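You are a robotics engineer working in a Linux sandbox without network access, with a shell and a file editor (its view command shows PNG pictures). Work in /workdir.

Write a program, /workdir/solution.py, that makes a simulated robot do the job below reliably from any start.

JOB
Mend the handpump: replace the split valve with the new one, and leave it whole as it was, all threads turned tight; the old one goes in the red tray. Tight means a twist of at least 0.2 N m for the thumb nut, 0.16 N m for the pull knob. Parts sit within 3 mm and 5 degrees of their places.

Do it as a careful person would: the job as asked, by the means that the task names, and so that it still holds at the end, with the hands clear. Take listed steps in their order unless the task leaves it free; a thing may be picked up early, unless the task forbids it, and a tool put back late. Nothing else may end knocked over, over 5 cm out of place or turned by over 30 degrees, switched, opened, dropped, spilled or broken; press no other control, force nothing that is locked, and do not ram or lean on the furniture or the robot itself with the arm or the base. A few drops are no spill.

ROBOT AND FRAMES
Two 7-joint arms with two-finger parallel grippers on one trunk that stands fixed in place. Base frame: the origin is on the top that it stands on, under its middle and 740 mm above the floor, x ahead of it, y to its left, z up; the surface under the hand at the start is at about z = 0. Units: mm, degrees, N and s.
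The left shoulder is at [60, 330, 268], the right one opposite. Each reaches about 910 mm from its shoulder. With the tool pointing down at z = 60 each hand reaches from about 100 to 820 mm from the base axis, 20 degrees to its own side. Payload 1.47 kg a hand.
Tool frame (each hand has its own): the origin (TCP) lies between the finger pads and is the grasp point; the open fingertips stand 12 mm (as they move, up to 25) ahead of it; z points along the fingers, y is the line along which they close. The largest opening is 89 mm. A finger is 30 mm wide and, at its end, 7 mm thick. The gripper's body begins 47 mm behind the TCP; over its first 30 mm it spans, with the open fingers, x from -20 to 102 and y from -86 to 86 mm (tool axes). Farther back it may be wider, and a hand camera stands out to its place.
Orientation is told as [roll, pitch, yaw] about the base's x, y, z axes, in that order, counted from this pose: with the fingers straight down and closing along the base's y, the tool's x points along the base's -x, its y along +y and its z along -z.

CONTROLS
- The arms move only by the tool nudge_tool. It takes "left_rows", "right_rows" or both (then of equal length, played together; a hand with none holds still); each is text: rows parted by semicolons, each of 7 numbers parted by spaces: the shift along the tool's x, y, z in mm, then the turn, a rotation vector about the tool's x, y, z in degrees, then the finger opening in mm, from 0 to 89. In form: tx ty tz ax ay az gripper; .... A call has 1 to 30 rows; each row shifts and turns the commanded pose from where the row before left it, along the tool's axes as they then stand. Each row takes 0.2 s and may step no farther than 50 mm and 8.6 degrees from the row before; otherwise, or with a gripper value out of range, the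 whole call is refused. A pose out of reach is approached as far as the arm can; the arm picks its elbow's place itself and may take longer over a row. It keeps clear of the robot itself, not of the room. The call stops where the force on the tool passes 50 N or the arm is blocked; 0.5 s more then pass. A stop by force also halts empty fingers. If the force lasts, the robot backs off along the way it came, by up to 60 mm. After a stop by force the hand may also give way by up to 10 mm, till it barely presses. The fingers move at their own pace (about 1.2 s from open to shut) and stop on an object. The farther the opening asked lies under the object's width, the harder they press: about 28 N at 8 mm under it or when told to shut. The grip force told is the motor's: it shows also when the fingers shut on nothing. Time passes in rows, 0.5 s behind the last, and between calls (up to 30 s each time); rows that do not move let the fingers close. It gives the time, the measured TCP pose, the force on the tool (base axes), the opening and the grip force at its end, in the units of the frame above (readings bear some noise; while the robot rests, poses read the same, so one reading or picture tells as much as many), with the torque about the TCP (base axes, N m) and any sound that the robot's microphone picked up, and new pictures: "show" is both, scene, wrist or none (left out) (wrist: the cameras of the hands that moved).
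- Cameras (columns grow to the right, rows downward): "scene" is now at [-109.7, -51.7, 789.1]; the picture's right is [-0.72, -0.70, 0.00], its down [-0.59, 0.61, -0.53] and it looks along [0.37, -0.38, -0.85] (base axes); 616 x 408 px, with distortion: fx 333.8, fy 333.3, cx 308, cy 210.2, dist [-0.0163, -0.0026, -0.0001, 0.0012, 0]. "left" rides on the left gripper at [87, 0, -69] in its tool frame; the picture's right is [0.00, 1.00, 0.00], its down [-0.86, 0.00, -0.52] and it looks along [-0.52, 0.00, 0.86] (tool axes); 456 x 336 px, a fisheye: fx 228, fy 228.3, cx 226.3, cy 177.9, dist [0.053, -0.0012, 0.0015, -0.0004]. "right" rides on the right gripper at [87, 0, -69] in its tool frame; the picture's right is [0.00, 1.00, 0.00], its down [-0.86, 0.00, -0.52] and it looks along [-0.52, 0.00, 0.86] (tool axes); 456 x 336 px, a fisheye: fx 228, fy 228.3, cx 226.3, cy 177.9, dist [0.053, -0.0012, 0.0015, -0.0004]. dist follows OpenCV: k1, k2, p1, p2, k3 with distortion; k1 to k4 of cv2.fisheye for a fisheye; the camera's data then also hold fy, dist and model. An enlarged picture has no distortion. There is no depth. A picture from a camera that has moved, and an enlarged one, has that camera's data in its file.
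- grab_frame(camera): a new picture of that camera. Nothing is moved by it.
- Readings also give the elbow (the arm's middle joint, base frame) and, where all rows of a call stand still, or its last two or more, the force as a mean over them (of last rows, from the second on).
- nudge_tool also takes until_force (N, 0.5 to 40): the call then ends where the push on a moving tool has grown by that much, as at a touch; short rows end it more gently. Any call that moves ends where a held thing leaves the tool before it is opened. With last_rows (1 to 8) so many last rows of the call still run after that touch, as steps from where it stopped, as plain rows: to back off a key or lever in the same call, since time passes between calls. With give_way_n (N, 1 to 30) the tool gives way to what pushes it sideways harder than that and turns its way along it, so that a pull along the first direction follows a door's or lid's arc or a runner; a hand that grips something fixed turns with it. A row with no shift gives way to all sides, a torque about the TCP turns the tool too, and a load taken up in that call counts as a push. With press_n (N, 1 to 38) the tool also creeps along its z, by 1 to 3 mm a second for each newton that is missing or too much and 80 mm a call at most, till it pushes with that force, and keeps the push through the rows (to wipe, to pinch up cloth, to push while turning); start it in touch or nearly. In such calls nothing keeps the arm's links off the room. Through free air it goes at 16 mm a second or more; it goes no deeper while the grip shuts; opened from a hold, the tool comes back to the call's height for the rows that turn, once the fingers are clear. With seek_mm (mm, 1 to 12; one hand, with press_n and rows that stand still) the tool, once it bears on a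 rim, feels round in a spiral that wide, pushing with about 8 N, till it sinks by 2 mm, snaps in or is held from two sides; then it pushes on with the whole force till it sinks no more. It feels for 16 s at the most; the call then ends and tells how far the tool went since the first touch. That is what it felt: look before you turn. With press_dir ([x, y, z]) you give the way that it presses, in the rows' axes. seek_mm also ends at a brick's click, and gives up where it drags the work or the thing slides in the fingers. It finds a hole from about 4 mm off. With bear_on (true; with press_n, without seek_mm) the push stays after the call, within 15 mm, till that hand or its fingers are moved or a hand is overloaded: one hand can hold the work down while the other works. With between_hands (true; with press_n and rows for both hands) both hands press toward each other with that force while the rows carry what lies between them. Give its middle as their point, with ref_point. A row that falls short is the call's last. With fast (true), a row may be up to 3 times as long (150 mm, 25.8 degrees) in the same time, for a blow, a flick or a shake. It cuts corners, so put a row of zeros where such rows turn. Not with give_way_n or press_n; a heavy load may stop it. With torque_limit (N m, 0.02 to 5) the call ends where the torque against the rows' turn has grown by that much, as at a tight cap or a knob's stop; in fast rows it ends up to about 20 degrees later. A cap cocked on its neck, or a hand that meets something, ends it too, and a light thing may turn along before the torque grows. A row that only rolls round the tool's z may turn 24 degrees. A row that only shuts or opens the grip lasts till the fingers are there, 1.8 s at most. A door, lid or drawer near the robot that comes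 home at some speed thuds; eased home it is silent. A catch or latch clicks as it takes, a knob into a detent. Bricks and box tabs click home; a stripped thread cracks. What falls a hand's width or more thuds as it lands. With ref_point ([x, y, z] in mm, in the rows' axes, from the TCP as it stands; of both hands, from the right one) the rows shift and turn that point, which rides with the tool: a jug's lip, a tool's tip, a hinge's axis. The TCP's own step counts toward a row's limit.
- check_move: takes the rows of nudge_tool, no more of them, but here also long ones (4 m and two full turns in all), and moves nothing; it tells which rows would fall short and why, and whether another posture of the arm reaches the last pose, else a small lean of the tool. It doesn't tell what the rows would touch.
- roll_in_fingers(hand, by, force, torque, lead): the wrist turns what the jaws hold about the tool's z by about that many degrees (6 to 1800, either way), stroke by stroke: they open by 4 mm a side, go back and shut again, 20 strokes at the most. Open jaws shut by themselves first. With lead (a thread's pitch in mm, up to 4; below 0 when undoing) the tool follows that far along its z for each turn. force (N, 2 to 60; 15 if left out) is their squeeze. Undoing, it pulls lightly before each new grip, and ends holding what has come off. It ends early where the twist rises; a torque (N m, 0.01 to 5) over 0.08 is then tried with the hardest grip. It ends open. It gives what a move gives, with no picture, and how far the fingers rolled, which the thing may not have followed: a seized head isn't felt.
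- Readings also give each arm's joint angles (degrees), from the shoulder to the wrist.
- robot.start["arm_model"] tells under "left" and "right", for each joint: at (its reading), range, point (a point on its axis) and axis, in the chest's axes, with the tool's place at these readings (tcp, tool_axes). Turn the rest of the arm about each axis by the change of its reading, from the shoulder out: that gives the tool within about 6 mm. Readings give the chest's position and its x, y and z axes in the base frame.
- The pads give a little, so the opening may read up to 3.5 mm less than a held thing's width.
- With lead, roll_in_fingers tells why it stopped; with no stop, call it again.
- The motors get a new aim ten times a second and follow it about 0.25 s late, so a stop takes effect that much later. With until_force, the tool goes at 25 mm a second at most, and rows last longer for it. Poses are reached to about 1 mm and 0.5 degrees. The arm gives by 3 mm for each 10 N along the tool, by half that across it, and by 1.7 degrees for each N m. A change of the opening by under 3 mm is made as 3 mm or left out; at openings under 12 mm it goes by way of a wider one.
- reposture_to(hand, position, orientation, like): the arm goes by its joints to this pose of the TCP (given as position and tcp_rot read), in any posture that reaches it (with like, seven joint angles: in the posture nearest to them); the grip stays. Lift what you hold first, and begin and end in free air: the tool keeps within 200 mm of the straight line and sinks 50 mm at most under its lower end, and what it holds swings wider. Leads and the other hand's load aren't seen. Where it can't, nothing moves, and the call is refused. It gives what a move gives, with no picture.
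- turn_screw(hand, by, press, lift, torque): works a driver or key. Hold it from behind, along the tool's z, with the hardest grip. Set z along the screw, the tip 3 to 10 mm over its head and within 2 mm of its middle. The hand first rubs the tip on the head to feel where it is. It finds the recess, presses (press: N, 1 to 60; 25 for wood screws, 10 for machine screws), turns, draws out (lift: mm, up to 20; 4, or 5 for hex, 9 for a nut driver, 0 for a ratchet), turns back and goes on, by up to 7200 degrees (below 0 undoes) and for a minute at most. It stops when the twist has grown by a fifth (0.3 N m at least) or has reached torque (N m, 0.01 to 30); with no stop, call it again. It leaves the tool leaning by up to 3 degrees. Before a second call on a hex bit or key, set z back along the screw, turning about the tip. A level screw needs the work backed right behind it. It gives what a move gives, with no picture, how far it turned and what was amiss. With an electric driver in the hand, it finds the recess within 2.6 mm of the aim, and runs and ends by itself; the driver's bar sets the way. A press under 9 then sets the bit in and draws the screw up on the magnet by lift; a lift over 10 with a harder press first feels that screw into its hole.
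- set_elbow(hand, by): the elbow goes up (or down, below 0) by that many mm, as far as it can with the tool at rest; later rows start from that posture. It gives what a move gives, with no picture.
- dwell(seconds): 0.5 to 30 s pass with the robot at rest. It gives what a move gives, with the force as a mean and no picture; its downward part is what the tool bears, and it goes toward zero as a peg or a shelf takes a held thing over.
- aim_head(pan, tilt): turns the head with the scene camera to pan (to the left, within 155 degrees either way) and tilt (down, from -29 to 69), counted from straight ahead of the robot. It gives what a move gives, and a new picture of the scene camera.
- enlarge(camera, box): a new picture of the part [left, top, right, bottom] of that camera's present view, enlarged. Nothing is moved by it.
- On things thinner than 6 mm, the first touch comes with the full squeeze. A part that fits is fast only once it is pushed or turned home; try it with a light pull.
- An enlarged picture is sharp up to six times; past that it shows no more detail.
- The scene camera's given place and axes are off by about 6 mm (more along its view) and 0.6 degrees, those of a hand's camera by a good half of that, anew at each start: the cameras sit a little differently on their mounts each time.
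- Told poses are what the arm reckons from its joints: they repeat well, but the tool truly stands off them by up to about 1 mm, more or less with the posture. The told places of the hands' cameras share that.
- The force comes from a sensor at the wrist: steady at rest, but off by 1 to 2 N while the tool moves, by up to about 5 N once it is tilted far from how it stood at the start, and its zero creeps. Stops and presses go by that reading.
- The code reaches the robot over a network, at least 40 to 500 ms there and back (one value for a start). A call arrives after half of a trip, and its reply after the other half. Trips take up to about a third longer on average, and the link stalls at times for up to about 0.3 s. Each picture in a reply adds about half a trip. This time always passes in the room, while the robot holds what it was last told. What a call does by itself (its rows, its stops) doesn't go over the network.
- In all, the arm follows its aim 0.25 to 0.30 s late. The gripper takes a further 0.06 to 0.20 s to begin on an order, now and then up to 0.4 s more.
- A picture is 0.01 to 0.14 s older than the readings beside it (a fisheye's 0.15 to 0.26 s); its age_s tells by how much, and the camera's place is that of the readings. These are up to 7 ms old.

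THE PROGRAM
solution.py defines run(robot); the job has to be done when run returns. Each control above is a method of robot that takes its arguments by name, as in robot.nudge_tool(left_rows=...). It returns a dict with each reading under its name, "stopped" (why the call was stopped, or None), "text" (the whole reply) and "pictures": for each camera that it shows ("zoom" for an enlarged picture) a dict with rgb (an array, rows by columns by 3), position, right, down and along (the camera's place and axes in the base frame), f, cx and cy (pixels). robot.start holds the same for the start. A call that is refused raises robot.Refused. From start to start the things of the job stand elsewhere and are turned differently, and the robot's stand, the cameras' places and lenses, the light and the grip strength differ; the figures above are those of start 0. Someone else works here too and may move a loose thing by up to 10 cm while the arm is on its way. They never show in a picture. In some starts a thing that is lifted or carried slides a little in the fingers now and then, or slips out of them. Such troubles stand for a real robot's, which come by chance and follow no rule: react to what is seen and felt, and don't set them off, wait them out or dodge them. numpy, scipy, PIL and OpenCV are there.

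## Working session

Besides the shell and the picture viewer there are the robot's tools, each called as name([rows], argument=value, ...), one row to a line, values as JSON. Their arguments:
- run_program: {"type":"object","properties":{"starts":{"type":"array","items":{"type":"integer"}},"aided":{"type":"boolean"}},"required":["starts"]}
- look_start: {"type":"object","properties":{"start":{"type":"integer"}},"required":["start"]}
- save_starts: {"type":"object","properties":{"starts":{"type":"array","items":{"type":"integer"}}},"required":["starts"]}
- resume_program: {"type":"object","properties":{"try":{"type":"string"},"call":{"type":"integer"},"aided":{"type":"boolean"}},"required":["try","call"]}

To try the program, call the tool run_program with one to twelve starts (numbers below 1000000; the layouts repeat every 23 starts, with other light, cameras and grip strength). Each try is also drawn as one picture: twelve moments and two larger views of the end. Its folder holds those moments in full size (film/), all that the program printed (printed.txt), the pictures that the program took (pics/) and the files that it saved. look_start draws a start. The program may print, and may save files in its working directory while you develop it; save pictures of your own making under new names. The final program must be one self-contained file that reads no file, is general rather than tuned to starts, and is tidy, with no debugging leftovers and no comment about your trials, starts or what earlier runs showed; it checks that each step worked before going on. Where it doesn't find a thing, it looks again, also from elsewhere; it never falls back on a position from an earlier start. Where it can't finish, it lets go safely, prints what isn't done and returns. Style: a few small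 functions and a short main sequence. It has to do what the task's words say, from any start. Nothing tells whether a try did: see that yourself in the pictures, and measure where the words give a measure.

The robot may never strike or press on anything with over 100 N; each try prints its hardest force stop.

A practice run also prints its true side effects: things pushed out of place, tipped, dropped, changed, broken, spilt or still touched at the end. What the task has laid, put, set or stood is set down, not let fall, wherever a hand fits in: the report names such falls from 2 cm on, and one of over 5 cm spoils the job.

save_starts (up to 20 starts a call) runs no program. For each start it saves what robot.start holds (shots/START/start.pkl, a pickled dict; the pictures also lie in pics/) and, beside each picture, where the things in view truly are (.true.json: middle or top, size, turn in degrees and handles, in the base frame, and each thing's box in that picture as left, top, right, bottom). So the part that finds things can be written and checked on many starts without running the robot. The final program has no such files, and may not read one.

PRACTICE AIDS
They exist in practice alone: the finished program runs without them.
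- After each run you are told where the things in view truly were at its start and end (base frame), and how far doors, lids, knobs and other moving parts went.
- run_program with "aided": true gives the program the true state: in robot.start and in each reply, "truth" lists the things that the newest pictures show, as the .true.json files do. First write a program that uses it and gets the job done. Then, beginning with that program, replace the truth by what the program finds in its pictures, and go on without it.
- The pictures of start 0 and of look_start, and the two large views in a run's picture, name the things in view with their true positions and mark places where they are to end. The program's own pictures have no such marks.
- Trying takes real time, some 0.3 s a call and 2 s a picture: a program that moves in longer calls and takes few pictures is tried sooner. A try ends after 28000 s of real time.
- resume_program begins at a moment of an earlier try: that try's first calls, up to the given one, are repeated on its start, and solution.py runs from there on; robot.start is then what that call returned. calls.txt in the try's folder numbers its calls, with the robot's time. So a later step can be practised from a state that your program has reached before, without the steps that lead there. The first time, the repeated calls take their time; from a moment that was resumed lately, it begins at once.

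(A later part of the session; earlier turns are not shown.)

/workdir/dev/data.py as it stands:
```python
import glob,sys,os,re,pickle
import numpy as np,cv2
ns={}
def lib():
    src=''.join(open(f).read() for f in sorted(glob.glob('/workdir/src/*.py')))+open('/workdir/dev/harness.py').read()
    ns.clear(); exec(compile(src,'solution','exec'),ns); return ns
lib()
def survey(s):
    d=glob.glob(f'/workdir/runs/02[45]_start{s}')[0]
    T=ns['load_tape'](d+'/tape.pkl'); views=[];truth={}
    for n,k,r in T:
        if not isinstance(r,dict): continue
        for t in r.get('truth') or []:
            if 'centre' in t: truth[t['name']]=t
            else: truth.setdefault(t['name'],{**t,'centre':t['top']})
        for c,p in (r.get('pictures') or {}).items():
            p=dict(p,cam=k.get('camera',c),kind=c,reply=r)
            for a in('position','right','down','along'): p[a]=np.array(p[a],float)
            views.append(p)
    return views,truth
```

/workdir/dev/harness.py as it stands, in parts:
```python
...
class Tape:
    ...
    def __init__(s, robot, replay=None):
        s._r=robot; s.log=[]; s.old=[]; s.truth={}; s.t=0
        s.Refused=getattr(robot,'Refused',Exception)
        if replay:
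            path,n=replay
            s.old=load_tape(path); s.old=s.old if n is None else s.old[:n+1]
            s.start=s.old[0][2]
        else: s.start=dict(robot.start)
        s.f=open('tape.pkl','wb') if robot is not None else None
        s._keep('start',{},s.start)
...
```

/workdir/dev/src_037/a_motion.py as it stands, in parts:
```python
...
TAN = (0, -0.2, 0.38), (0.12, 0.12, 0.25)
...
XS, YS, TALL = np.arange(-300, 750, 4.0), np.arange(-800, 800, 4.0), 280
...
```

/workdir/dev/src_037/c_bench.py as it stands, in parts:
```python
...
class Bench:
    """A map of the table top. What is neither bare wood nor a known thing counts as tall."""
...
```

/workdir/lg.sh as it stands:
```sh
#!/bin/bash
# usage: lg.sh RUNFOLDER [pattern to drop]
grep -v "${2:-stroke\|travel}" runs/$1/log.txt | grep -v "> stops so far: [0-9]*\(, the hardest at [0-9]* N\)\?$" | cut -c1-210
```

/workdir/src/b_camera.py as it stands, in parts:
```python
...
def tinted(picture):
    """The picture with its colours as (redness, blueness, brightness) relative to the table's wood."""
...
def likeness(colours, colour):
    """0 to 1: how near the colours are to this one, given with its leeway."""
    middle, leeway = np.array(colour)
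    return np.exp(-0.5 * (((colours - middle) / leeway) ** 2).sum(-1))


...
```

run_program(starts=[49,58,64,65,67,48,59,66,68,52,57,61])

```text
start 49: the program crashed; ended at 120 s after 69 calls; force stops 0; side effects: none; picture: runs/038_start49/film.png
truly, at the start (base frame, mm): new valve middle [450.0, 71.0, 10.0], turned -32.0 degrees; pump barrel middle [134.0, -35.0, 62.0], turned 45.0 degrees; spout head middle [150.0, -51.0, 111.0], turned 45.0 degrees; red gasket middle [134.0, -35.0, 136.0], turned 45.0 degrees; guide plate middle [134.0, -35.0, 151.0], turned 45.0 degrees; thumb nut middle [98.0, -72.0, 155.0], turned 45.0 degrees; thumb nut middle [171.0, 1.0, 155.0], turned 45.0 degrees; pull knob middle [134.0, -35.0, 197.0], turned 45.0 degrees; red tray top [308.0, 83.0, 4.0], turned -45.0 degrees; red tray middle [308.0, 83.0, 12.0], turned -45.0 degrees
truly, at the end (base frame, mm): new valve middle [450.0, 71.0, 10.0], turned -32.0 degrees; pump barrel middle [134.0, -35.0, 62.0], turned 45.0 degrees; spout head middle [150.0, -51.0, 111.0], turned 45.0 degrees; guide plate middle [134.0, -35.0, 151.0], turned 45.0 degrees; thumb nut middle [98.0, -72.0, 155.0], turned 45.0 degrees; thumb nut middle [171.0, 1.0, 155.0], turned 45.0 degrees; pull knob middle [134.0, -35.0, 197.0], turned 45.0 degrees; red tray top [308.0, 83.0, 4.0], turned -45.0 degrees; red tray middle [308.0, 83.0, 12.0], turned -45.0 degrees
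Traceback (most recent call last):
  File "solution.py", line 1105, in run
    _run(TAPE); print('sim',round(TAPE.t),'real',round(time.time()-T),'calls',len(TAPE.log))
    ~~~~^^^^^^
  File "solution.py", line 992, in run
    while steps and job.manage(*steps[0]):
                    ~~~~~~~~~~^^^^^^^^^^^
  File "solution.py", line 954, in manage
    step(*args)
    ~~~~^^^^^^^
  File "solution.py", line 583, in survey
    if not self.finds(self.new_valve):
           ~~~~~~~~~~^^^^^^^^^^^^^^^^
  File "solution.py", line 655, in finds
    return any(self.sights(part, place) for place in self.guesses(part))
  File "solution.py", line 655, in <genexpr>
    return any(self.sights(part, place) for place in self.guesses(part))
               ~~~~~~~~~~~^^^^^^^^^^^^^
  File "solution.py", line 1060, in g
    after(self,r,*a,**k); return r
    ~~~~~^^^^^^^^^^^^^^^
  File "solution.py", line 1070, in _loc
    ts=[t for t in _truth(part.name) if 'centre' in t]
                   ~~~~~~^^^^^^^^^^^
  File "solution.py", line 1051, in _truth
    return [t for t in getattr(TAPE,'last_truth',[]) if t['name']==key]
                       ~~~~~~~^^^^^^^^^^^^^^^^^^^^^^
TypeError: 'function' object is not iterable

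start 58: the program crashed; ended at 101 s after 71 calls; force stops 0; side effects: none; picture: runs/038_start58/film.png
truly, at the start (base frame, mm): new valve middle [13.0, -121.0, 10.0], turned -3.0 degrees; pump barrel middle [180.0, 30.0, 62.0], turned -90.0 degrees; spout head middle [158.0, 30.0, 111.0], turned -90.0 degrees; red gasket middle [180.0, 30.0, 136.0], turned -90.0 degrees; guide plate middle [180.0, 30.0, 151.0], turned -90.0 degrees; thumb nut middle [180.0, 82.0, 155.0], turned -90.0 degrees; thumb nut middle [180.0, -22.0, 155.0], turned -90.0 degrees; pull knob middle [180.0, 30.0, 197.0], turned -90.0 degrees; red tray top [120.0, -191.0, 4.0], turned 76.0 degrees; leaflet middle [462.0, 278.0, 133.0], turned -86.0 degrees
truly, at the end (base frame, mm): new valve middle [13.0, -121.0, 10.0], turned -3.0 degrees; pump barrel middle [180.0, 30.0, 62.0], turned -90.0 degrees; spout head middle [158.0, 30.0, 111.0], turned -90.0 degrees; red gasket middle [180.0, 30.0, 136.0], turned -90.0 degrees; guide plate middle [180.0, 30.0, 151.0], turned -90.0 degrees; thumb nut middle [180.0, 82.0, 155.0], turned -90.0 degrees; thumb nut middle [180.0, -22.0, 155.0], turned -90.0 degrees; pull knob middle [180.0, 30.0, 197.0], turned -90.0 degrees; red tray top [120.0, -191.0, 4.0], turned 76.0 degrees; red tray middle [120.0, -191.0, 12.0], turned 76.0 degrees; feeder tub middle [6.0, 620.0, 47.0], turned 0.0 degrees; yellow front wall middle [192.0, 697.0, 53.0], turned -180.0 degrees; white long wall middle [192.0, 739.0, 53.0], turned -180.0 degrees; queen excluder middle [108.0, 528.0, 54.0], turned 0.0 degrees; comb frame middle [220.0, 582.0, 60.0], turned -90.0 degrees; comb frame middle [220.0, 546.0, 60.0], turned -90.0 degrees
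Traceback (most recent call last):
  File "solution.py", line 1105, in run
    _run(TAPE); print('sim',round(TAPE.t),'real',round(time.time()-T),'calls',len(TAPE.log))
    ~~~~^^^^^^
  File "solution.py", line 992, in run
    while steps and job.manage(*steps[0]):
                    ~~~~~~~~~~^^^^^^^^^^^
  File "solution.py", line 954, in manage
    step(*args)
    ~~~~^^^^^^^
  File "solution.py", line 583, in survey
    if not self.finds(self.new_valve):
           ~~~~~~~~~~^^^^^^^^^^^^^^^^
  File "solution.py", line 655, in finds
    return any(self.sights(part, place) for place in self.guesses(part))
  File "solution.py", line 655, in <genexpr>
    return any(self.sights(part, place) for place in self.guesses(part))
               ~~~~~~~~~~~^^^^^^^^^^^^^
  File "solution.py", line 1060, in g
    after(self,r,*a,**k); return r
    ~~~~~^^^^^^^^^^^^^^^
  File "solution.py", line 1070, in _loc
    ts=[t for t in _truth(part.name) if 'centre' in t]
                   ~~~~~~^^^^^^^^^^^
  File "solution.py", line 1051, in _truth
    return [t for t in getattr(TAPE,'last_truth',[]) if t['name']==key]
                       ~~~~~~~^^^^^^^^^^^^^^^^^^^^^^
TypeError: 'function' object is not iterable

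start 64: the program crashed; ended at 87 s after 65 calls; force stops 0; side effects: none; picture: runs/038_start64/film.png
truly, at the start (base frame, mm): new valve middle [320.0, 203.0, 10.0], turned -9.0 degrees; pump barrel middle [120.0, -30.0, 62.0], turned 90.0 degrees; spout head middle [142.0, -30.0, 111.0], turned 90.0 degrees; red gasket middle [120.0, -30.0, 136.0], turned 90.0 degrees; guide plate middle [120.0, -30.0, 151.0], turned 90.0 degrees; thumb nut middle [120.0, -82.0, 155.0], turned 90.0 degrees; thumb nut middle [120.0, 22.0, 155.0], turned 90.0 degrees; pull knob middle [120.0, -30.0, 197.0], turned 90.0 degrees; red tray top [144.0, 121.0, 4.0], turned 180.0 degrees
truly, at the end (base frame, mm): new valve middle [320.0, 203.0, 10.0], turned -9.0 degrees; pump barrel middle [120.0, -30.0, 62.0], turned 90.0 degrees; spout head middle [142.0, -30.0, 111.0], turned 90.0 degrees; guide plate middle [120.0, -30.0, 151.0], turned 90.0 degrees; thumb nut middle [120.0, -82.0, 155.0], turned 90.0 degrees; thumb nut middle [120.0, 22.0, 155.0], turned 90.0 degrees; pull knob middle [120.0, -30.0, 197.0], turned 90.0 degrees; red tray top [144.0, 121.0, 4.0], turned 180.0 degrees; red tray middle [144.0, 121.0, 12.0], turned 180.0 degrees; end wall middle [44.0, -651.0, 53.0], turned 90.0 degrees; comb frame middle [80.0, -582.0, 60.0], turned 90.0 degrees; yellow front wall middle [108.0, -697.0, 53.0], turned 0.0 degrees; white long wall middle [108.0, -739.0, 53.0], turned 0.0 degrees; comb frame middle [80.0, -546.0, 60.0], turned 90.0 degrees; end wall middle [172.0, -651.0, 53.0], turned 90.0 degrees; comb frame middle [80.0, -510.0, 60.0], turned 90.0 degrees
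Traceback (most recent call last):
  File "solution.py", line 1105, in run
    _run(TAPE); print('sim',round(TAPE.t),'real',round(time.time()-T),'calls',len(TAPE.log))
    ~~~~^^^^^^
  File "solution.py", line 992, in run
    while steps and job.manage(*steps[0]):
                    ~~~~~~~~~~^^^^^^^^^^^
  File "solution.py", line 954, in manage
    step(*args)
    ~~~~^^^^^^^
  File "solution.py", line 583, in survey
    if not self.finds(self.new_valve):
           ~~~~~~~~~~^^^^^^^^^^^^^^^^
  File "solution.py", line 655, in finds
    return any(self.sights(part, place) for place in self.guesses(part))
  File "solution.py", line 655, in <genexpr>
    return any(self.sights(part, place) for place in self.guesses(part))
               ~~~~~~~~~~~^^^^^^^^^^^^^
  File "solution.py", line 1060, in g
    after(self,r,*a,**k); return r
    ~~~~~^^^^^^^^^^^^^^^
  File "solution.py", line 1070, in _loc
    ts=[t for t in _truth(part.name) if 'centre' in t]
                   ~~~~~~^^^^^^^^^^^
  File "solution.py", line 1051, in _truth
    return [t for t in getattr(TAPE,'last_truth',[]) if t['name']==key]
                       ~~~~~~~^^^^^^^^^^^^^^^^^^^^^^
TypeError: 'function' object is not iterable

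start 65: the program crashed; ended at 94 s after 69 calls; force stops 0; side effects: none; picture: runs/038_start65/film.png
truly, at the start (base frame, mm): new valve middle [187.0, 14.0, 10.0], turned -152.0 degrees; pump barrel middle [64.0, -106.0, 62.0], turned 45.0 degrees; spout head middle [79.0, -121.0, 111.0], turned 45.0 degrees; red gasket middle [64.0, -106.0, 136.0], turned 45.0 degrees; guide plate middle [64.0, -106.0, 151.0], turned 45.0 degrees; thumb nut middle [27.0, -143.0, 155.0], turned 45.0 degrees; thumb nut middle [100.0, -69.0, 155.0], turned 45.0 degrees; pull knob middle [64.0, -106.0, 197.0], turned 45.0 degrees; red tray top [405.0, -23.0, 4.0], turned -133.0 degrees; red tray middle [405.0, -23.0, 12.0], turned -133.0 degrees
truly, at the end (base frame, mm): new valve middle [187.0, 14.0, 10.0], turned -152.0 degrees; pump barrel middle [64.0, -106.0, 62.0], turned 45.0 degrees; spout head middle [79.0, -121.0, 111.0], turned 45.0 degrees; guide plate middle [64.0, -106.0, 151.0], turned 45.0 degrees; thumb nut middle [27.0, -143.0, 155.0], turned 45.0 degrees; thumb nut middle [100.0, -69.0, 155.0], turned 45.0 degrees; pull knob middle [64.0, -106.0, 197.0], turned 45.0 degrees; red tray top [405.0, -23.0, 4.0], turned -133.0 degrees; red tray middle [405.0, -23.0, 12.0], turned -133.0 degrees
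Traceback (most recent call last):
  File "solution.py", line 1105, in run
    _run(TAPE); print('sim',round(TAPE.t),'real',round(time.time()-T),'calls',len(TAPE.log))
    ~~~~^^^^^^
  File "solution.py", line 992, in run
    while steps and job.manage(*steps[0]):
                    ~~~~~~~~~~^^^^^^^^^^^
  File "solution.py", line 954, in manage
    step(*args)
    ~~~~^^^^^^^
  File "solution.py", line 583, in survey
    if not self.finds(self.new_valve):
           ~~~~~~~~~~^^^^^^^^^^^^^^^^
  File "solution.py", line 655, in finds
    return any(self.sights(part, place) for place in self.guesses(part))
  File "solution.py", line 655, in <genexpr>
    return any(self.sights(part, place) for place in self.guesses(part))
               ~~~~~~~~~~~^^^^^^^^^^^^^
  File "solution.py", line 1060, in g
    after(self,r,*a,**k); return r
    ~~~~~^^^^^^^^^^^^^^^
  File "solution.py", line 1070, in _loc
    ts=[t for t in _truth(part.name) if 'centre' in t]
                   ~~~~~~^^^^^^^^^^^
  File "solution.py", line 1051, in _truth
    return [t for t in getattr(TAPE,'last_truth',[]) if t['name']==key]
                       ~~~~~~~^^^^^^^^^^^^^^^^^^^^^^
TypeError: 'function' object is not iterable

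start 67: the program crashed; ended at 93 s after 68 calls; force stops 0; side effects: none; picture: runs/038_start67/film.png
truly, at the start (base frame, mm): new valve middle [4.0, -168.0, 10.0], turned -68.0 degrees; pump barrel middle [180.0, 30.0, 62.0], turned -90.0 degrees; spout head middle [158.0, 30.0, 111.0], turned -90.0 degrees; red gasket middle [180.0, 30.0, 136.0], turned -90.0 degrees; guide plate middle [180.0, 30.0, 151.0], turned -90.0 degrees; thumb nut middle [180.0, 82.0, 155.0], turned -90.0 degrees; thumb nut middle [180.0, -22.0, 155.0], turned -90.0 degrees; pull knob middle [180.0, 30.0, 197.0], turned -90.0 degrees; red tray top [194.0, -170.0, 4.0], turned -38.0 degrees; leaflet middle [456.0, 271.0, 133.0], turned -76.0 degrees; red tray middle [194.0, -170.0, 12.0], turned -38.0 degrees
truly, at the end (base frame, mm): new valve middle [4.0, -168.0, 10.0], turned -68.0 degrees; pump barrel middle [180.0, 30.0, 62.0], turned -90.0 degrees; spout head middle [158.0, 30.0, 111.0], turned -90.0 degrees; red gasket middle [180.0, 30.0, 136.0], turned -90.0 degrees; guide plate middle [180.0, 30.0, 151.0], turned -90.0 degrees; thumb nut middle [180.0, 82.0, 155.0], turned -90.0 degrees; thumb nut middle [180.0, -22.0, 155.0], turned -90.0 degrees; pull knob middle [180.0, 30.0, 197.0], turned -90.0 degrees; red tray top [194.0, -170.0, 4.0], turned -38.0 degrees; red tray middle [194.0, -170.0, 12.0], turned -38.0 degrees; feeder tub middle [6.0, 620.0, 47.0], turned 0.0 degrees; yellow front wall middle [192.0, 697.0, 53.0], turned -180.0 degrees; white long wall middle [192.0, 739.0, 53.0], turned -180.0 degrees; entrance gate middle [2.0, 760.0, 32.0], turned -90.0 degrees; queen excluder middle [108.0, 528.0, 54.0], turned 0.0 degrees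; comb frame middle [220.0, 582.0, 60.0], turned -90.0 degrees
Traceback (most recent call last):
  File "solution.py", line 1105, in run
    _run(TAPE); print('sim',round(TAPE.t),'real',round(time.time()-T),'calls',len(TAPE.log))
    ~~~~^^^^^^
  File "solution.py", line 992, in run
    while steps and job.manage(*steps[0]):
                    ~~~~~~~~~~^^^^^^^^^^^
  File "solution.py", line 954, in manage
    step(*args)
    ~~~~^^^^^^^
  File "solution.py", line 583, in survey
    if not self.finds(self.new_valve):
           ~~~~~~~~~~^^^^^^^^^^^^^^^^
  File "solution.py", line 655, in finds
    return any(self.sights(part, place) for place in self.guesses(part))
  File "solution.py", line 655, in <genexpr>
    return any(self.sights(part, place) for place in self.guesses(part))
               ~~~~~~~~~~~^^^^^^^^^^^^^
  File "solution.py", line 1060, in g
    after(self,r,*a,**k); return r
    ~~~~~^^^^^^^^^^^^^^^
  File "solution.py", line 1070, in _loc
    ts=[t for t in _truth(part.name) if 'centre' in t]
                   ~~~~~~^^^^^^^^^^^
  File "solution.py", line 1051, in _truth
    return [t for t in getattr(TAPE,'last_truth',[]) if t['name']==key]
                       ~~~~~~~^^^^^^^^^^^^^^^^^^^^^^
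TypeError: 'function' object is not iterable

start 48: the program crashed; ended at 86 s after 69 calls; force stops 0; side effects: none; picture: runs/038_start48/film.png
truly, at the start (base frame, mm): new valve middle [230.0, -87.0, 10.0], turned 90.0 degrees; pump barrel middle [180.0, 30.0, 62.0], turned -90.0 degrees; spout head middle [158.0, 30.0, 111.0], turned -90.0 degrees; red gasket middle [180.0, 30.0, 136.0], turned -90.0 degrees; guide plate middle [180.0, 30.0, 151.0], turned -90.0 degrees; thumb nut middle [180.0, 82.0, 155.0], turned -90.0 degrees; thumb nut middle [180.0, -22.0, 155.0], turned -90.0 degrees; pull knob middle [180.0, 30.0, 197.0], turned -90.0 degrees; red tray top [111.0, -170.0, 4.0], turned -10.0 degrees; leaflet middle [445.0, 280.0, 133.0], turned -83.0 degrees; comb frame middle [220.0, 474.0, 60.0], turned -90.0 degrees
truly, at the end (base frame, mm): new valve middle [230.0, -87.0, 10.0], turned 90.0 degrees; pump barrel middle [180.0, 30.0, 62.0], turned -90.0 degrees; spout head middle [158.0, 30.0, 111.0], turned -90.0 degrees; red gasket middle [180.0, 30.0, 136.0], turned -90.0 degrees; guide plate middle [180.0, 30.0, 151.0], turned -90.0 degrees; thumb nut middle [180.0, 82.0, 155.0], turned -90.0 degrees; thumb nut middle [180.0, -22.0, 155.0], turned -90.0 degrees; pull knob middle [180.0, 30.0, 197.0], turned -90.0 degrees; red tray top [111.0, -170.0, 4.0], turned -10.0 degrees; red tray middle [111.0, -170.0, 12.0], turned -10.0 degrees; end wall middle [128.0, 651.0, 53.0], turned -90.0 degrees; feeder tub middle [6.0, 620.0, 47.0], turned 0.0 degrees; yellow front wall middle [192.0, 697.0, 53.0], turned -180.0 degrees; white long wall middle [192.0, 739.0, 53.0], turned -180.0 degrees; entrance gate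 middle [2.0, 760.0, 32.0], turned -90.0 degrees; queen excluder middle [108.0, 528.0, 54.0], turned 0.0 degrees
Traceback (most recent call last):
  File "solution.py", line 1105, in run
    _run(TAPE); print('sim',round(TAPE.t),'real',round(time.time()-T),'calls',len(TAPE.log))
    ~~~~^^^^^^
  File "solution.py", line 992, in run
    while steps and job.manage(*steps[0]):
                    ~~~~~~~~~~^^^^^^^^^^^
  File "solution.py", line 954, in manage
    step(*args)
    ~~~~^^^^^^^
  File "solution.py", line 583, in survey
    if not self.finds(self.new_valve):
           ~~~~~~~~~~^^^^^^^^^^^^^^^^
  File "solution.py", line 655, in finds
    return any(self.sights(part, place) for place in self.guesses(part))
  File "solution.py", line 655, in <genexpr>
    return any(self.sights(part, place) for place in self.guesses(part))
               ~~~~~~~~~~~^^^^^^^^^^^^^
  File "solution.py", line 1060, in g
    after(self,r,*a,**k); return r
    ~~~~~^^^^^^^^^^^^^^^
  File "solution.py", line 1070, in _loc
    ts=[t for t in _truth(part.name) if 'centre' in t]
                   ~~~~~~^^^^^^^^^^^
  File "solution.py", line 1051, in _truth
    return [t for t in getattr(TAPE,'last_truth',[]) if t['name']==key]
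                       ~~~~~~~^^^^^^^^^^^^^^^^^^^^^^
TypeError: 'function' object is not iterable

start 59: the program crashed; ended at 78 s after 66 calls; force stops 0; side effects: none; picture: runs/038_start59/film.png
truly, at the start (base frame, mm): new valve middle [269.0, 119.0, 10.0], turned 121.0 degrees; pump barrel middle [120.0, -30.0, 62.0], turned 90.0 degrees; spout head middle [142.0, -30.0, 111.0], turned 90.0 degrees; red gasket middle [120.0, -30.0, 136.0], turned 90.0 degrees; guide plate middle [120.0, -30.0, 151.0], turned 90.0 degrees; thumb nut middle [120.0, -82.0, 155.0], turned 90.0 degrees; thumb nut middle [120.0, 22.0, 155.0], turned 90.0 degrees; pull knob middle [120.0, -30.0, 197.0], turned 90.0 degrees; red tray top [113.0, 123.0, 4.0], turned 72.0 degrees
truly, at the end (base frame, mm): new valve middle [269.0, 119.0, 10.0], turned 121.0 degrees; pump barrel middle [120.0, -30.0, 62.0], turned 90.0 degrees; spout head middle [142.0, -30.0, 111.0], turned 90.0 degrees; guide plate middle [120.0, -30.0, 151.0], turned 90.0 degrees; thumb nut middle [120.0, -82.0, 155.0], turned 90.0 degrees; thumb nut middle [120.0, 22.0, 155.0], turned 90.0 degrees; pull knob middle [120.0, -30.0, 197.0], turned 90.0 degrees; red tray top [113.0, 123.0, 4.0], turned 72.0 degrees; red tray middle [113.0, 123.0, 12.0], turned 72.0 degrees; end wall middle [44.0, -651.0, 53.0], turned 90.0 degrees; comb frame middle [80.0, -582.0, 60.0], turned 90.0 degrees; yellow front wall middle [108.0, -697.0, 53.0], turned 0.0 degrees; white long wall middle [108.0, -739.0, 53.0], turned 0.0 degrees; comb frame middle [80.0, -546.0, 60.0], turned 90.0 degrees; end wall middle [172.0, -651.0, 53.0], turned 90.0 degrees; comb frame middle [80.0, -510.0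, 60.0], turned 90.0 degrees
Traceback (most recent call last):
  File "solution.py", line 1105, in run
    _run(TAPE); print('sim',round(TAPE.t),'real',round(time.time()-T),'calls',len(TAPE.log))
    ~~~~^^^^^^
  File "solution.py", line 992, in run
    while steps and job.manage(*steps[0]):
                    ~~~~~~~~~~^^^^^^^^^^^
  File "solution.py", line 954, in manage
    step(*args)
    ~~~~^^^^^^^
  File "solution.py", line 583, in survey
    if not self.finds(self.new_valve):
           ~~~~~~~~~~^^^^^^^^^^^^^^^^
  File "solution.py", line 655, in finds
    return any(self.sights(part, place) for place in self.guesses(part))
  File "solution.py", line 655, in <genexpr>
    return any(self.sights(part, place) for place in self.guesses(part))
               ~~~~~~~~~~~^^^^^^^^^^^^^
  File "solution.py", line 1060, in g
    after(self,r,*a,**k); return r
    ~~~~~^^^^^^^^^^^^^^^
  File "solution.py", line 1070, in _loc
    ts=[t for t in _truth(part.name) if 'centre' in t]
                   ~~~~~~^^^^^^^^^^^
  File "solution.py", line 1051, in _truth
    return [t for t in getattr(TAPE,'last_truth',[]) if t['name']==key]
                       ~~~~~~~^^^^^^^^^^^^^^^^^^^^^^
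TypeError: 'function' object is not iterable

start 66: the program crashed; ended at 80 s after 68 calls; force stops 0; side effects: none; picture: runs/038_start66/film.png
truly, at the start (base frame, mm): new valve middle [227.0, -39.0, 10.0], turned -136.0 degrees; pump barrel middle [120.0, -30.0, 62.0], turned 90.0 degrees; spout head middle [142.0, -30.0, 111.0], turned 90.0 degrees; red gasket middle [120.0, -30.0, 136.0], turned 90.0 degrees; guide plate middle [120.0, -30.0, 151.0], turned 90.0 degrees; thumb nut middle [120.0, -82.0, 155.0], turned 90.0 degrees; thumb nut middle [120.0, 22.0, 155.0], turned 90.0 degrees; pull knob middle [120.0, -30.0, 197.0], turned 90.0 degrees; red tray top [126.0, 138.0, 4.0], turned -41.0 degrees
truly, at the end (base frame, mm): new valve middle [227.0, -39.0, 10.0], turned -136.0 degrees; pump barrel middle [120.0, -30.0, 62.0], turned 90.0 degrees; spout head middle [142.0, -30.0, 111.0], turned 90.0 degrees; guide plate middle [120.0, -30.0, 151.0], turned 90.0 degrees; thumb nut middle [120.0, -82.0, 155.0], turned 90.0 degrees; thumb nut middle [120.0, 22.0, 155.0], turned 90.0 degrees; pull knob middle [120.0, -30.0, 197.0], turned 90.0 degrees; red tray top [126.0, 138.0, 4.0], turned -41.0 degrees; red tray middle [126.0, 138.0, 12.0], turned -41.0 degrees; end wall middle [44.0, -651.0, 53.0], turned 90.0 degrees; comb frame middle [80.0, -582.0, 60.0], turned 90.0 degrees; yellow front wall middle [108.0, -697.0, 53.0], turned 0.0 degrees; white long wall middle [108.0, -739.0, 53.0], turned 0.0 degrees; comb frame middle [80.0, -546.0, 60.0], turned 90.0 degrees; end wall middle [172.0, -651.0, 53.0], turned 90.0 degrees; comb frame middle [80.0, -510.0, 60.0], turned 90.0 degrees
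Traceback (most recent call last):
  File "solution.py", line 1105, in run
    _run(TAPE); print('sim',round(TAPE.t),'real',round(time.time()-T),'calls',len(TAPE.log))
    ~~~~^^^^^^
  File "solution.py", line 992, in run
    while steps and job.manage(*steps[0]):
                    ~~~~~~~~~~^^^^^^^^^^^
  File "solution.py", line 954, in manage
    step(*args)
    ~~~~^^^^^^^
  File "solution.py", line 583, in survey
    if not self.finds(self.new_valve):
           ~~~~~~~~~~^^^^^^^^^^^^^^^^
  File "solution.py", line 655, in finds
    return any(self.sights(part, place) for place in self.guesses(part))
  File "solution.py", line 655, in <genexpr>
    return any(self.sights(part, place) for place in self.guesses(part))
               ~~~~~~~~~~~^^^^^^^^^^^^^
  File "solution.py", line 1060, in g
    after(self,r,*a,**k); return r
    ~~~~~^^^^^^^^^^^^^^^
  File "solution.py", line 1070, in _loc
    ts=[t for t in _truth(part.name) if 'centre' in t]
                   ~~~~~~^^^^^^^^^^^
  File "solution.py", line 1051, in _truth
    return [t for t in getattr(TAPE,'last_truth',[]) if t['name']==key]
                       ~~~~~~~^^^^^^^^^^^^^^^^^^^^^^
TypeError: 'function' object is not iterable

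start 68: the program crashed; ended at 77 s after 66 calls; force stops 0; side effects: none; picture: runs/038_start68/film.png
truly, at the start (base frame, mm): new valve middle [224.0, 47.0, 10.0], turned 89.0 degrees; pump barrel middle [120.0, -30.0, 62.0], turned 90.0 degrees; spout head middle [142.0, -30.0, 111.0], turned 90.0 degrees; red gasket middle [120.0, -30.0, 136.0], turned 90.0 degrees; guide plate middle [120.0, -30.0, 151.0], turned 90.0 degrees; thumb nut middle [120.0, -82.0, 155.0], turned 90.0 degrees; thumb nut middle [120.0, 22.0, 155.0], turned 90.0 degrees; pull knob middle [120.0, -30.0, 197.0], turned 90.0 degrees; red tray top [145.0, 192.0, 4.0], turned 95.0 degrees
truly, at the end (base frame, mm): new valve middle [224.0, 47.0, 10.0], turned 89.0 degrees; pump barrel middle [120.0, -30.0, 62.0], turned 90.0 degrees; spout head middle [142.0, -30.0, 111.0], turned 90.0 degrees; guide plate middle [120.0, -30.0, 151.0], turned 90.0 degrees; thumb nut middle [120.0, -82.0, 155.0], turned 90.0 degrees; thumb nut middle [120.0, 22.0, 155.0], turned 90.0 degrees; pull knob middle [120.0, -30.0, 197.0], turned 90.0 degrees; red tray top [145.0, 192.0, 4.0], turned 95.0 degrees; red tray middle [145.0, 192.0, 12.0], turned 95.0 degrees; end wall middle [44.0, -651.0, 53.0], turned 90.0 degrees; comb frame middle [80.0, -582.0, 60.0], turned 90.0 degrees; yellow front wall middle [108.0, -697.0, 53.0], turned 0.0 degrees; white long wall middle [108.0, -739.0, 53.0], turned 0.0 degrees; comb frame middle [80.0, -546.0, 60.0], turned 90.0 degrees; end wall middle [172.0, -651.0, 53.0], turned 90.0 degrees; comb frame middle [80.0, -510.0, 60.0], turned 90.0 degrees
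Traceback (most recent call last):
  File "solution.py", line 1105, in run
    _run(TAPE); print('sim',round(TAPE.t),'real',round(time.time()-T),'calls',len(TAPE.log))
    ~~~~^^^^^^
  File "solution.py", line 992, in run
    while steps and job.manage(*steps[0]):
                    ~~~~~~~~~~^^^^^^^^^^^
  File "solution.py", line 954, in manage
    step(*args)
    ~~~~^^^^^^^
  File "solution.py", line 583, in survey
    if not self.finds(self.new_valve):
           ~~~~~~~~~~^^^^^^^^^^^^^^^^
  File "solution.py", line 655, in finds
    return any(self.sights(part, place) for place in self.guesses(part))
  File "solution.py", line 655, in <genexpr>
    return any(self.sights(part, place) for place in self.guesses(part))
               ~~~~~~~~~~~^^^^^^^^^^^^^
  File "solution.py", line 1060, in g
    after(self,r,*a,**k); return r
    ~~~~~^^^^^^^^^^^^^^^
  File "solution.py", line 1070, in _loc
    ts=[t for t in _truth(part.name) if 'centre' in t]
                   ~~~~~~^^^^^^^^^^^
  File "solution.py", line 1051, in _truth
    return [t for t in getattr(TAPE,'last_truth',[]) if t['name']==key]
                       ~~~~~~~^^^^^^^^^^^^^^^^^^^^^^
TypeError: 'function' object is not iterable

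start 52: the program crashed; ended at 88 s after 68 calls; force stops 0; side effects: none; picture: runs/038_start52/film.png
truly, at the start (base frame, mm): new valve middle [434.0, 7.0, 10.0], turned 126.0 degrees; pump barrel middle [64.0, -106.0, 62.0], turned 45.0 degrees; spout head middle [79.0, -121.0, 111.0], turned 45.0 degrees; red gasket middle [64.0, -106.0, 136.0], turned 45.0 degrees; guide plate middle [64.0, -106.0, 151.0], turned 45.0 degrees; thumb nut middle [27.0, -143.0, 155.0], turned 45.0 degrees; thumb nut middle [100.0, -69.0, 155.0], turned 45.0 degrees; pull knob middle [64.0, -106.0, 197.0], turned 45.0 degrees; red tray top [238.0, 29.0, 4.0], turned 118.0 degrees
truly, at the end (base frame, mm): new valve middle [434.0, 7.0, 10.0], turned 126.0 degrees; pump barrel middle [64.0, -106.0, 62.0], turned 45.0 degrees; spout head middle [79.0, -121.0, 111.0], turned 45.0 degrees; guide plate middle [64.0, -106.0, 151.0], turned 45.0 degrees; thumb nut middle [27.0, -143.0, 155.0], turned 45.0 degrees; thumb nut middle [100.0, -69.0, 155.0], turned 45.0 degrees; pull knob middle [64.0, -106.0, 197.0], turned 45.0 degrees; red tray top [238.0, 29.0, 4.0], turned 118.0 degrees; red tray middle [238.0, 29.0, 12.0], turned 118.0 degrees
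Traceback (most recent call last):
  File "solution.py", line 1105, in run
    _run(TAPE); print('sim',round(TAPE.t),'real',round(time.time()-T),'calls',len(TAPE.log))
    ~~~~^^^^^^
  File "solution.py", line 992, in run
    while steps and job.manage(*steps[0]):
                    ~~~~~~~~~~^^^^^^^^^^^
  File "solution.py", line 954, in manage
    step(*args)
    ~~~~^^^^^^^
  File "solution.py", line 583, in survey
    if not self.finds(self.new_valve):
           ~~~~~~~~~~^^^^^^^^^^^^^^^^
  File "solution.py", line 655, in finds
    return any(self.sights(part, place) for place in self.guesses(part))
  File "solution.py", line 655, in <genexpr>
    return any(self.sights(part, place) for place in self.guesses(part))
               ~~~~~~~~~~~^^^^^^^^^^^^^
  File "solution.py", line 1060, in g
    after(self,r,*a,**k); return r
    ~~~~~^^^^^^^^^^^^^^^
  File "solution.py", line 1070, in _loc
    ts=[t for t in _truth(part.name) if 'centre' in t]
                   ~~~~~~^^^^^^^^^^^
  File "solution.py", line 1051, in _truth
    return [t for t in getattr(TAPE,'last_truth',[]) if t['name']==key]
                       ~~~~~~~^^^^^^^^^^^^^^^^^^^^^^
TypeError: 'function' object is not iterable

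start 57: the program crashed; ended at 399 s after 285 calls; force stops 0; side effects: none; picture: runs/038_start57/film.png
truly, at the start (base frame, mm): new valve middle [421.0, 56.0, 10.0], turned -3.0 degrees; pump barrel middle [134.0, -35.0, 62.0], turned 45.0 degrees; spout head middle [150.0, -51.0, 111.0], turned 45.0 degrees; red gasket middle [134.0, -35.0, 136.0], turned 45.0 degrees; guide plate middle [134.0, -35.0, 151.0], turned 45.0 degrees; thumb nut middle [98.0, -72.0, 155.0], turned 45.0 degrees; thumb nut middle [171.0, 1.0, 155.0], turned 45.0 degrees; pull knob middle [134.0, -35.0, 197.0], turned 45.0 degrees; red tray top [262.0, 96.0, 4.0], turned -163.0 degrees
truly, at the end (base frame, mm): new valve middle [421.0, 56.0, 10.0], turned -3.0 degrees; pump barrel middle [134.0, -35.0, 62.0], turned 45.0 degrees; spout head middle [150.0, -51.0, 111.0], turned 45.0 degrees; red gasket middle [134.0, -35.0, 136.0], turned 45.0 degrees; guide plate middle [134.0, -35.0, 151.0], turned 45.0 degrees; thumb nut middle [98.0, -72.0, 155.0], turned 45.0 degrees; thumb nut middle [171.0, 1.0, 155.0], turned 45.0 degrees; pull knob middle [134.0, -35.0, 197.0], turned 45.0 degrees; red tray top [262.0, 96.0, 4.0], turned -163.0 degrees; red tray middle [262.0, 96.0, 12.0], turned -163.0 degrees
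find the pump, the new valve and the tray: the new valve is not seen
find the pump, the new valve and the tray: the new valve is not seen
Traceback (most recent call last):
  File "solution.py", line 1105, in run
    _run(TAPE); print('sim',round(TAPE.t),'real',round(time.time()-T),'calls',len(TAPE.log))
    ~~~~^^^^^^
  File "solution.py", line 992, in run
    while steps and job.manage(*steps[0]):
                    ~~~~~~~~~~^^^^^^^^^^^
  File "solution.py", line 954, in manage
    step(*args)
    ~~~~^^^^^^^
  File "solution.py", line 583, in survey
    if not self.finds(self.new_valve):
           ~~~~~~~~~~^^^^^^^^^^^^^^^^
  File "solution.py", line 655, in finds
    return any(self.sights(part, place) for place in self.guesses(part))
  File "solution.py", line 655, in <genexpr>
    return any(self.sights(part, place) for place in self.guesses(part))
               ~~~~~~~~~~~^^^^^^^^^^^^^
  File "solution.py", line 1060, in g
    after(self,r,*a,**k); return r
    ~~~~~^^^^^^^^^^^^^^^
  File "solution.py", line 1070, in _loc
    ts=[t for t in _truth(part.name) if 'centre' in t]
                   ~~~~~~^^^^^^^^^^^
  File "solution.py", line 1051, in _truth
    return [t for t in getattr(TAPE,'last_truth',[]) if t['name']==key]
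                       ~~~~~~~^^^^^^^^^^^^^^^^^^^^^^
TypeError: 'function' object is not iterable

start 61: the program crashed; ended at 98 s after 68 calls; force stops 0; side effects: none; picture: runs/038_start61/film.png
truly, at the start (base frame, mm): new valve middle [297.0, -60.0, 10.0], turned 161.0 degrees; pump barrel middle [64.0, -106.0, 62.0], turned 45.0 degrees; pump plunger middle [64.0, -106.0, 115.0], turned 45.0 degrees; spout head middle [79.0, -121.0, 111.0], turned 45.0 degrees; red gasket middle [64.0, -106.0, 136.0], turned 45.0 degrees; guide plate middle [64.0, -106.0, 151.0], turned 45.0 degrees; thumb nut middle [27.0, -143.0, 155.0], turned 45.0 degrees; thumb nut middle [100.0, -69.0, 155.0], turned 45.0 degrees; pull knob middle [64.0, -106.0, 197.0], turned 45.0 degrees; red tray top [262.0, 120.0, 4.0], turned 45.0 degrees
truly, at the end (base frame, mm): new valve middle [297.0, -60.0, 10.0], turned 161.0 degrees; pump barrel middle [64.0, -106.0, 62.0], turned 45.0 degrees; spout head middle [79.0, -121.0, 111.0], turned 45.0 degrees; guide plate middle [64.0, -106.0, 151.0], turned 45.0 degrees; thumb nut middle [27.0, -143.0, 155.0], turned 45.0 degrees; thumb nut middle [100.0, -69.0, 155.0], turned 45.0 degrees; pull knob middle [64.0, -106.0, 197.0], turned 45.0 degrees; red tray top [262.0, 120.0, 4.0], turned 45.0 degrees; red tray middle [262.0, 120.0, 12.0], turned 45.0 degrees
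Traceback (most recent call last):
  File "solution.py", line 1105, in run
    _run(TAPE); print('sim',round(TAPE.t),'real',round(time.time()-T),'calls',len(TAPE.log))
    ~~~~^^^^^^
  File "solution.py", line 992, in run
    while steps and job.manage(*steps[0]):
                    ~~~~~~~~~~^^^^^^^^^^^
  File "solution.py", line 954, in manage
    step(*args)
    ~~~~^^^^^^^
  File "solution.py", line 583, in survey
    if not self.finds(self.new_valve):
           ~~~~~~~~~~^^^^^^^^^^^^^^^^
  File "solution.py", line 655, in finds
    return any(self.sights(part, place) for place in self.guesses(part))
  File "solution.py", line 655, in <genexpr>
    return any(self.sights(part, place) for place in self.guesses(part))
               ~~~~~~~~~~~^^^^^^^^^^^^^
  File "solution.py", line 1060, in g
    after(self,r,*a,**k); return r
    ~~~~~^^^^^^^^^^^^^^^
  File "solution.py", line 1070, in _loc
    ts=[t for t in _truth(part.name) if 'centre' in t]
                   ~~~~~~^^^^^^^^^^^
  File "solution.py", line 1051, in _truth
    return [t for t in getattr(TAPE,'last_truth',[]) if t['name']==key]
                       ~~~~~~~^^^^^^^^^^^^^^^^^^^^^^
TypeError: 'function' object is not iterable
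```

```bash
cd /workdir; sed -i 's/s.truth={}; s.t=0/s.last_truth=[]; s.t=0/' dev/harness.py; ./lg.sh 038_start57 | grep -v "rings 3 150" | head -30; cat dev/c17.py
```

```text
  43.9 #24 rest left [ 61.1 690.8 430.9 -90.2]
  70.7 #60 pump right [135.  -35.9   0. ] 45.1 mount [-1.8  0.   8.3 -0.  -0.3 -0.2] [[180], [180], [-90, 90], [-147, 147, -33]]
  89.1 #69   feel 105.0 6 True 141.9 F [-0.1  0.   1.9]
  89.1 #69 not seen new valve [168.9 -95.7   0. ]
  97.7 #78  tuck [113. -51.  -9. 138.  -7.  92.  30.]
 107.9 #81    rings 3 12 [ 46.3 -96.8] [12.2  7.9] 0.06
 107.9 #81 not seen new valve [  34.1 -104.7    0. ]
 129.9 #93    rings 3 12 [224.7  39. ] [ 4.4 -9.2] 0.16
 129.9 #93 not seen new valve [220.2  48.3   0. ]
 141.9 #102  tuck [108. -53. -17. 137. -14.  94.  20.]
 164.4 #114   feel 105.0 6 True 148.1 F [0.2 0.1 1.7]
 164.4 #114 not seen new valve [ 112.2 -108.6    0. ]
 208.9 #141 rest right [  61.3 -690.3  429.6   90.2]
 232.7 #172 pump left [134.5 -36.8   0. ] 45.2 mount [-0.8 -1.4 -2.3 -0.4  0.   0. ] [[180], [180], [90], [-33, 147]]
 246.4 #178   feel 105.0 6 True 135.1 F [-0.6  0.6  1.9]
 246.4 #178 not seen new valve [216.6 -48.    0. ]
 263.2 #193    rings 3 12 [ 112.3 -109.7] [-0.09  0.03] 0.19
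 263.2 #193 not seen new valve [ 112.4 -109.8    0. ]
 285.2 #204   feel 105.0 6 True 127.2 F [-1.   0.2  0.5]
 285.2 #204 not seen new valve [102.    1.1   0. ]
 306.5 #214   feel 105.0 6 True 115.9 F [-0.1  0.2  1.2]
 306.5 #214 not seen new valve [191.9  42.3   0. ]
 346.1 #241 rest right [  60.9 -689.9  430.2   89.7]
 368.9 #267 pump left [134.4 -36.7   0. ] 45.1 mount [-0.9 -1.1 -2.3 -0.4  0.  -0. ] [[180], [180], [90], [-33, 147]]
 381.2 #274    rings 3 12 [261.8   1.3] [-1.2  4.4] 0.08
 381.2 #274 not seen new valve [263.   -3.1   0. ]
 398.7 #285    rings 3 12 [420.8  55.6] [7.2 3.6] 0.79
from data import *
globals().update(ns)
for d in sorted(glob.glob('/workdir/runs/028_start*')):
    T=load_tape(d+'/tape.pkl'); V=[]; tr={}
    for n,k,r in T[:40]:
        if isinstance(r,dict):
            for t in r.get('truth') or []:
                if 'centre' in t: tr[t['name']]=np.array(t['centre'])
            if n in('grab_frame','aim_head') and len(V)<10: V.append(tinted(list(r['pictures'].values())[0]))
    b=Bench(V); P,_=b.find(GREEN,(165,88),range(0,180,5)); w=np.exp(-(apart(b.cells,P)/600)**2)
    N,_=b.find(TAN,(52,),[0],w); N2,_=b.find(TAN,(52,),[0],w*(apart(b.cells,N)>40))
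    L=likeness(b.colours,TAN)*b.top*(4*ndimage.distance_transform_edt(~b.bare)<46)*w
    s1=find_patch(L,XS,YS,(52,),[0])[2]; s2=find_patch(L*(apart(b.cells,N)>40),XS,YS,(52,),[0])[2]
    print(d[-7:],round(apart(P,tr['pull knob'])),round(apart(N,tr['new valve'])),round(apart(P,tr['new valve'])),round(s1,2),round(s2,2),np.round(N2))
```

```bash
cd /workdir/dev; cat > c23.py <<'E'
from data import *
globals().update(ns)
ims=[]
for d in sys.argv[1:]:
    V=[]
    with open('/workdir/runs/'+d+'/tape.pkl','rb') as f:
        while len(V)<10:
            n,k,r=pickle.load(f)
            if n in('grab_frame','aim_head'):
                p=list(r['pictures'].values())[0]; p['rgb']=cv2.imdecode(np.frombuffer(p['rgb'],np.uint8),1); V.append(tinted(p))
    b=Bench(V); C=b.colours
    im=np.clip(np.exp(np.dstack([C[...,1]-.4,0*C[...,0],C[...,0]+.35])+C[...,2:])*90,0,255); im[~b.top]*=.4
    L=likeness(C,TAN); near=4*ndimage.distance_transform_edt(~b.bare)<46
    m=np.dstack([b.bare*90,L*255,b.top*60+near*60])
    ims.append(np.hstack([cv2.resize(x[::-1,::-1].astype(np.uint8),None,fx=2,fy=2,interpolation=0) for x in (im,m)]))
cv2.imwrite('../view/a.png',np.vstack(ims))
E
python c23.py 038_start57 037_start35
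```

```text
(no output)
```

View /workdir/view/a.png

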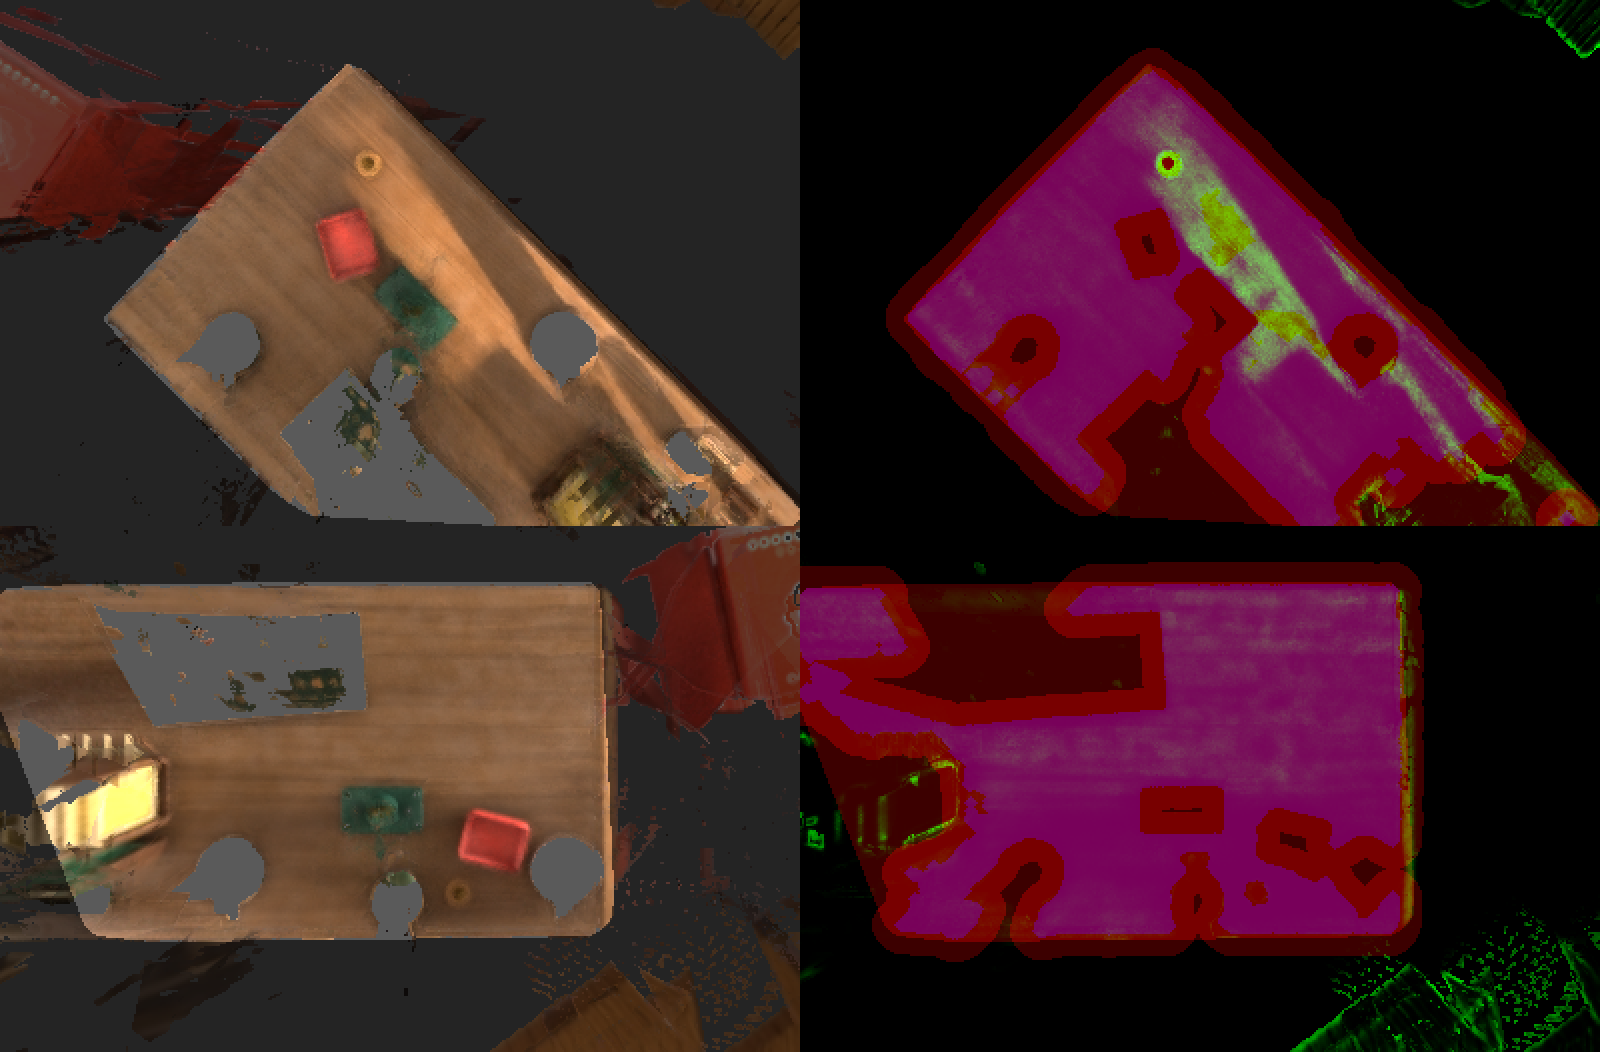

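```bash
cd /workdir/dev; cat > c24.py <<'E'
from data import *
globals().update(ns)
# cache survey pictures of all runs
path='/workdir/dev/surveys.pkl'; S=pickle.load(open(path,'rb')) if os.path.exists(path) else {}
for d in sorted(glob.glob('/workdir/runs/0[2-9]*_start*')):
    name=d.split('/')[-1]; s=int(name.split('start')[1])
    if int(name[:3])<24 or s in S or not os.path.exists(d+'/tape.pkl'): continue
    V=[]
    with open(d+'/tape.pkl','rb') as f:
        try:
            for _ in range(45):
                n,k,r=pickle.load(f)
                if n in('grab_frame','aim_head') and len(V)<10: V.append(list(r['pictures'].values())[0])
        except EOFError: pass
    if len(V)==10: S[s]=V
pickle.dump(S,open(path,'wb')); print(len(S),sorted(S))
B=pickle.load(open('/workdir/dev/benches.pkl','rb'))
pickle.dump({s:B[s]['T'] for s in range(23)},open('/workdir/dev/layouts.pkl','wb'))
E
python c24.py; cat >> data.py <<'E'
def surveys(only=None):
    L=pickle.load(open('/workdir/dev/layouts.pkl','rb'))
    for s,V in sorted(pickle.load(open('/workdir/dev/surveys.pkl','rb')).items()):
        if only and s not in only: continue
        yield s,[dict(p,rgb=cv2.imdecode(np.frombuffer(p['rgb'],np.uint8),1)) for p in V],L[s%23]
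E
cat > c25.py <<'E'
from data import *
globals().update(ns)
out={}
for s,V,T in surveys():
    b=Bench([tinted(p) for p in V]); out[s]=(b.colours.astype(np.float16),b.top,b.bare,T)
pickle.dump(out,open('/workdir/dev/maps.pkl','wb'))
ims=[]
for s,(C,top,bare,T) in out.items():
    C=C.astype(np.float32); x,y=T['new valve']['centre'][:2]; i,j=round((x-XS[0])/4),round((y-YS[0])/4); C=C[i-14:i+15,j-14:j+15]
    im=np.clip(np.exp(np.dstack([C[...,1]-.4,0*C[...,0],C[...,0]+.35])+C[...,2:])*90,0,255).astype(np.uint8)
    ims.append(cv2.putText(cv2.resize(im,None,fx=4,fy=4,interpolation=0),str(s),(2,14),0,.5,(255,255,255),1))
while len(ims)%12: ims.append(ims[0]*0)
cv2.imwrite('../view/a.png',np.vstack([np.hstack(ims[i:i+12]) for i in range(0,len(ims),12)]))
E
python c25.py
```

```text
56 [0, 1, 2, 3, 4, 5, 6, 7, 8, 9, 10, 11, 12, 13, 14, 15, 16, 17, 18, 19, 20, 21, 22, 23, 24, 25, 26, 27, 28, 29, 30, 31, 32, 33, 34, 35, 36, 37, 38, 39, 41, 43, 44, 45, 48, 49, 52, 57, 58, 59, 61, 64, 65, 66, 67, 68]
```

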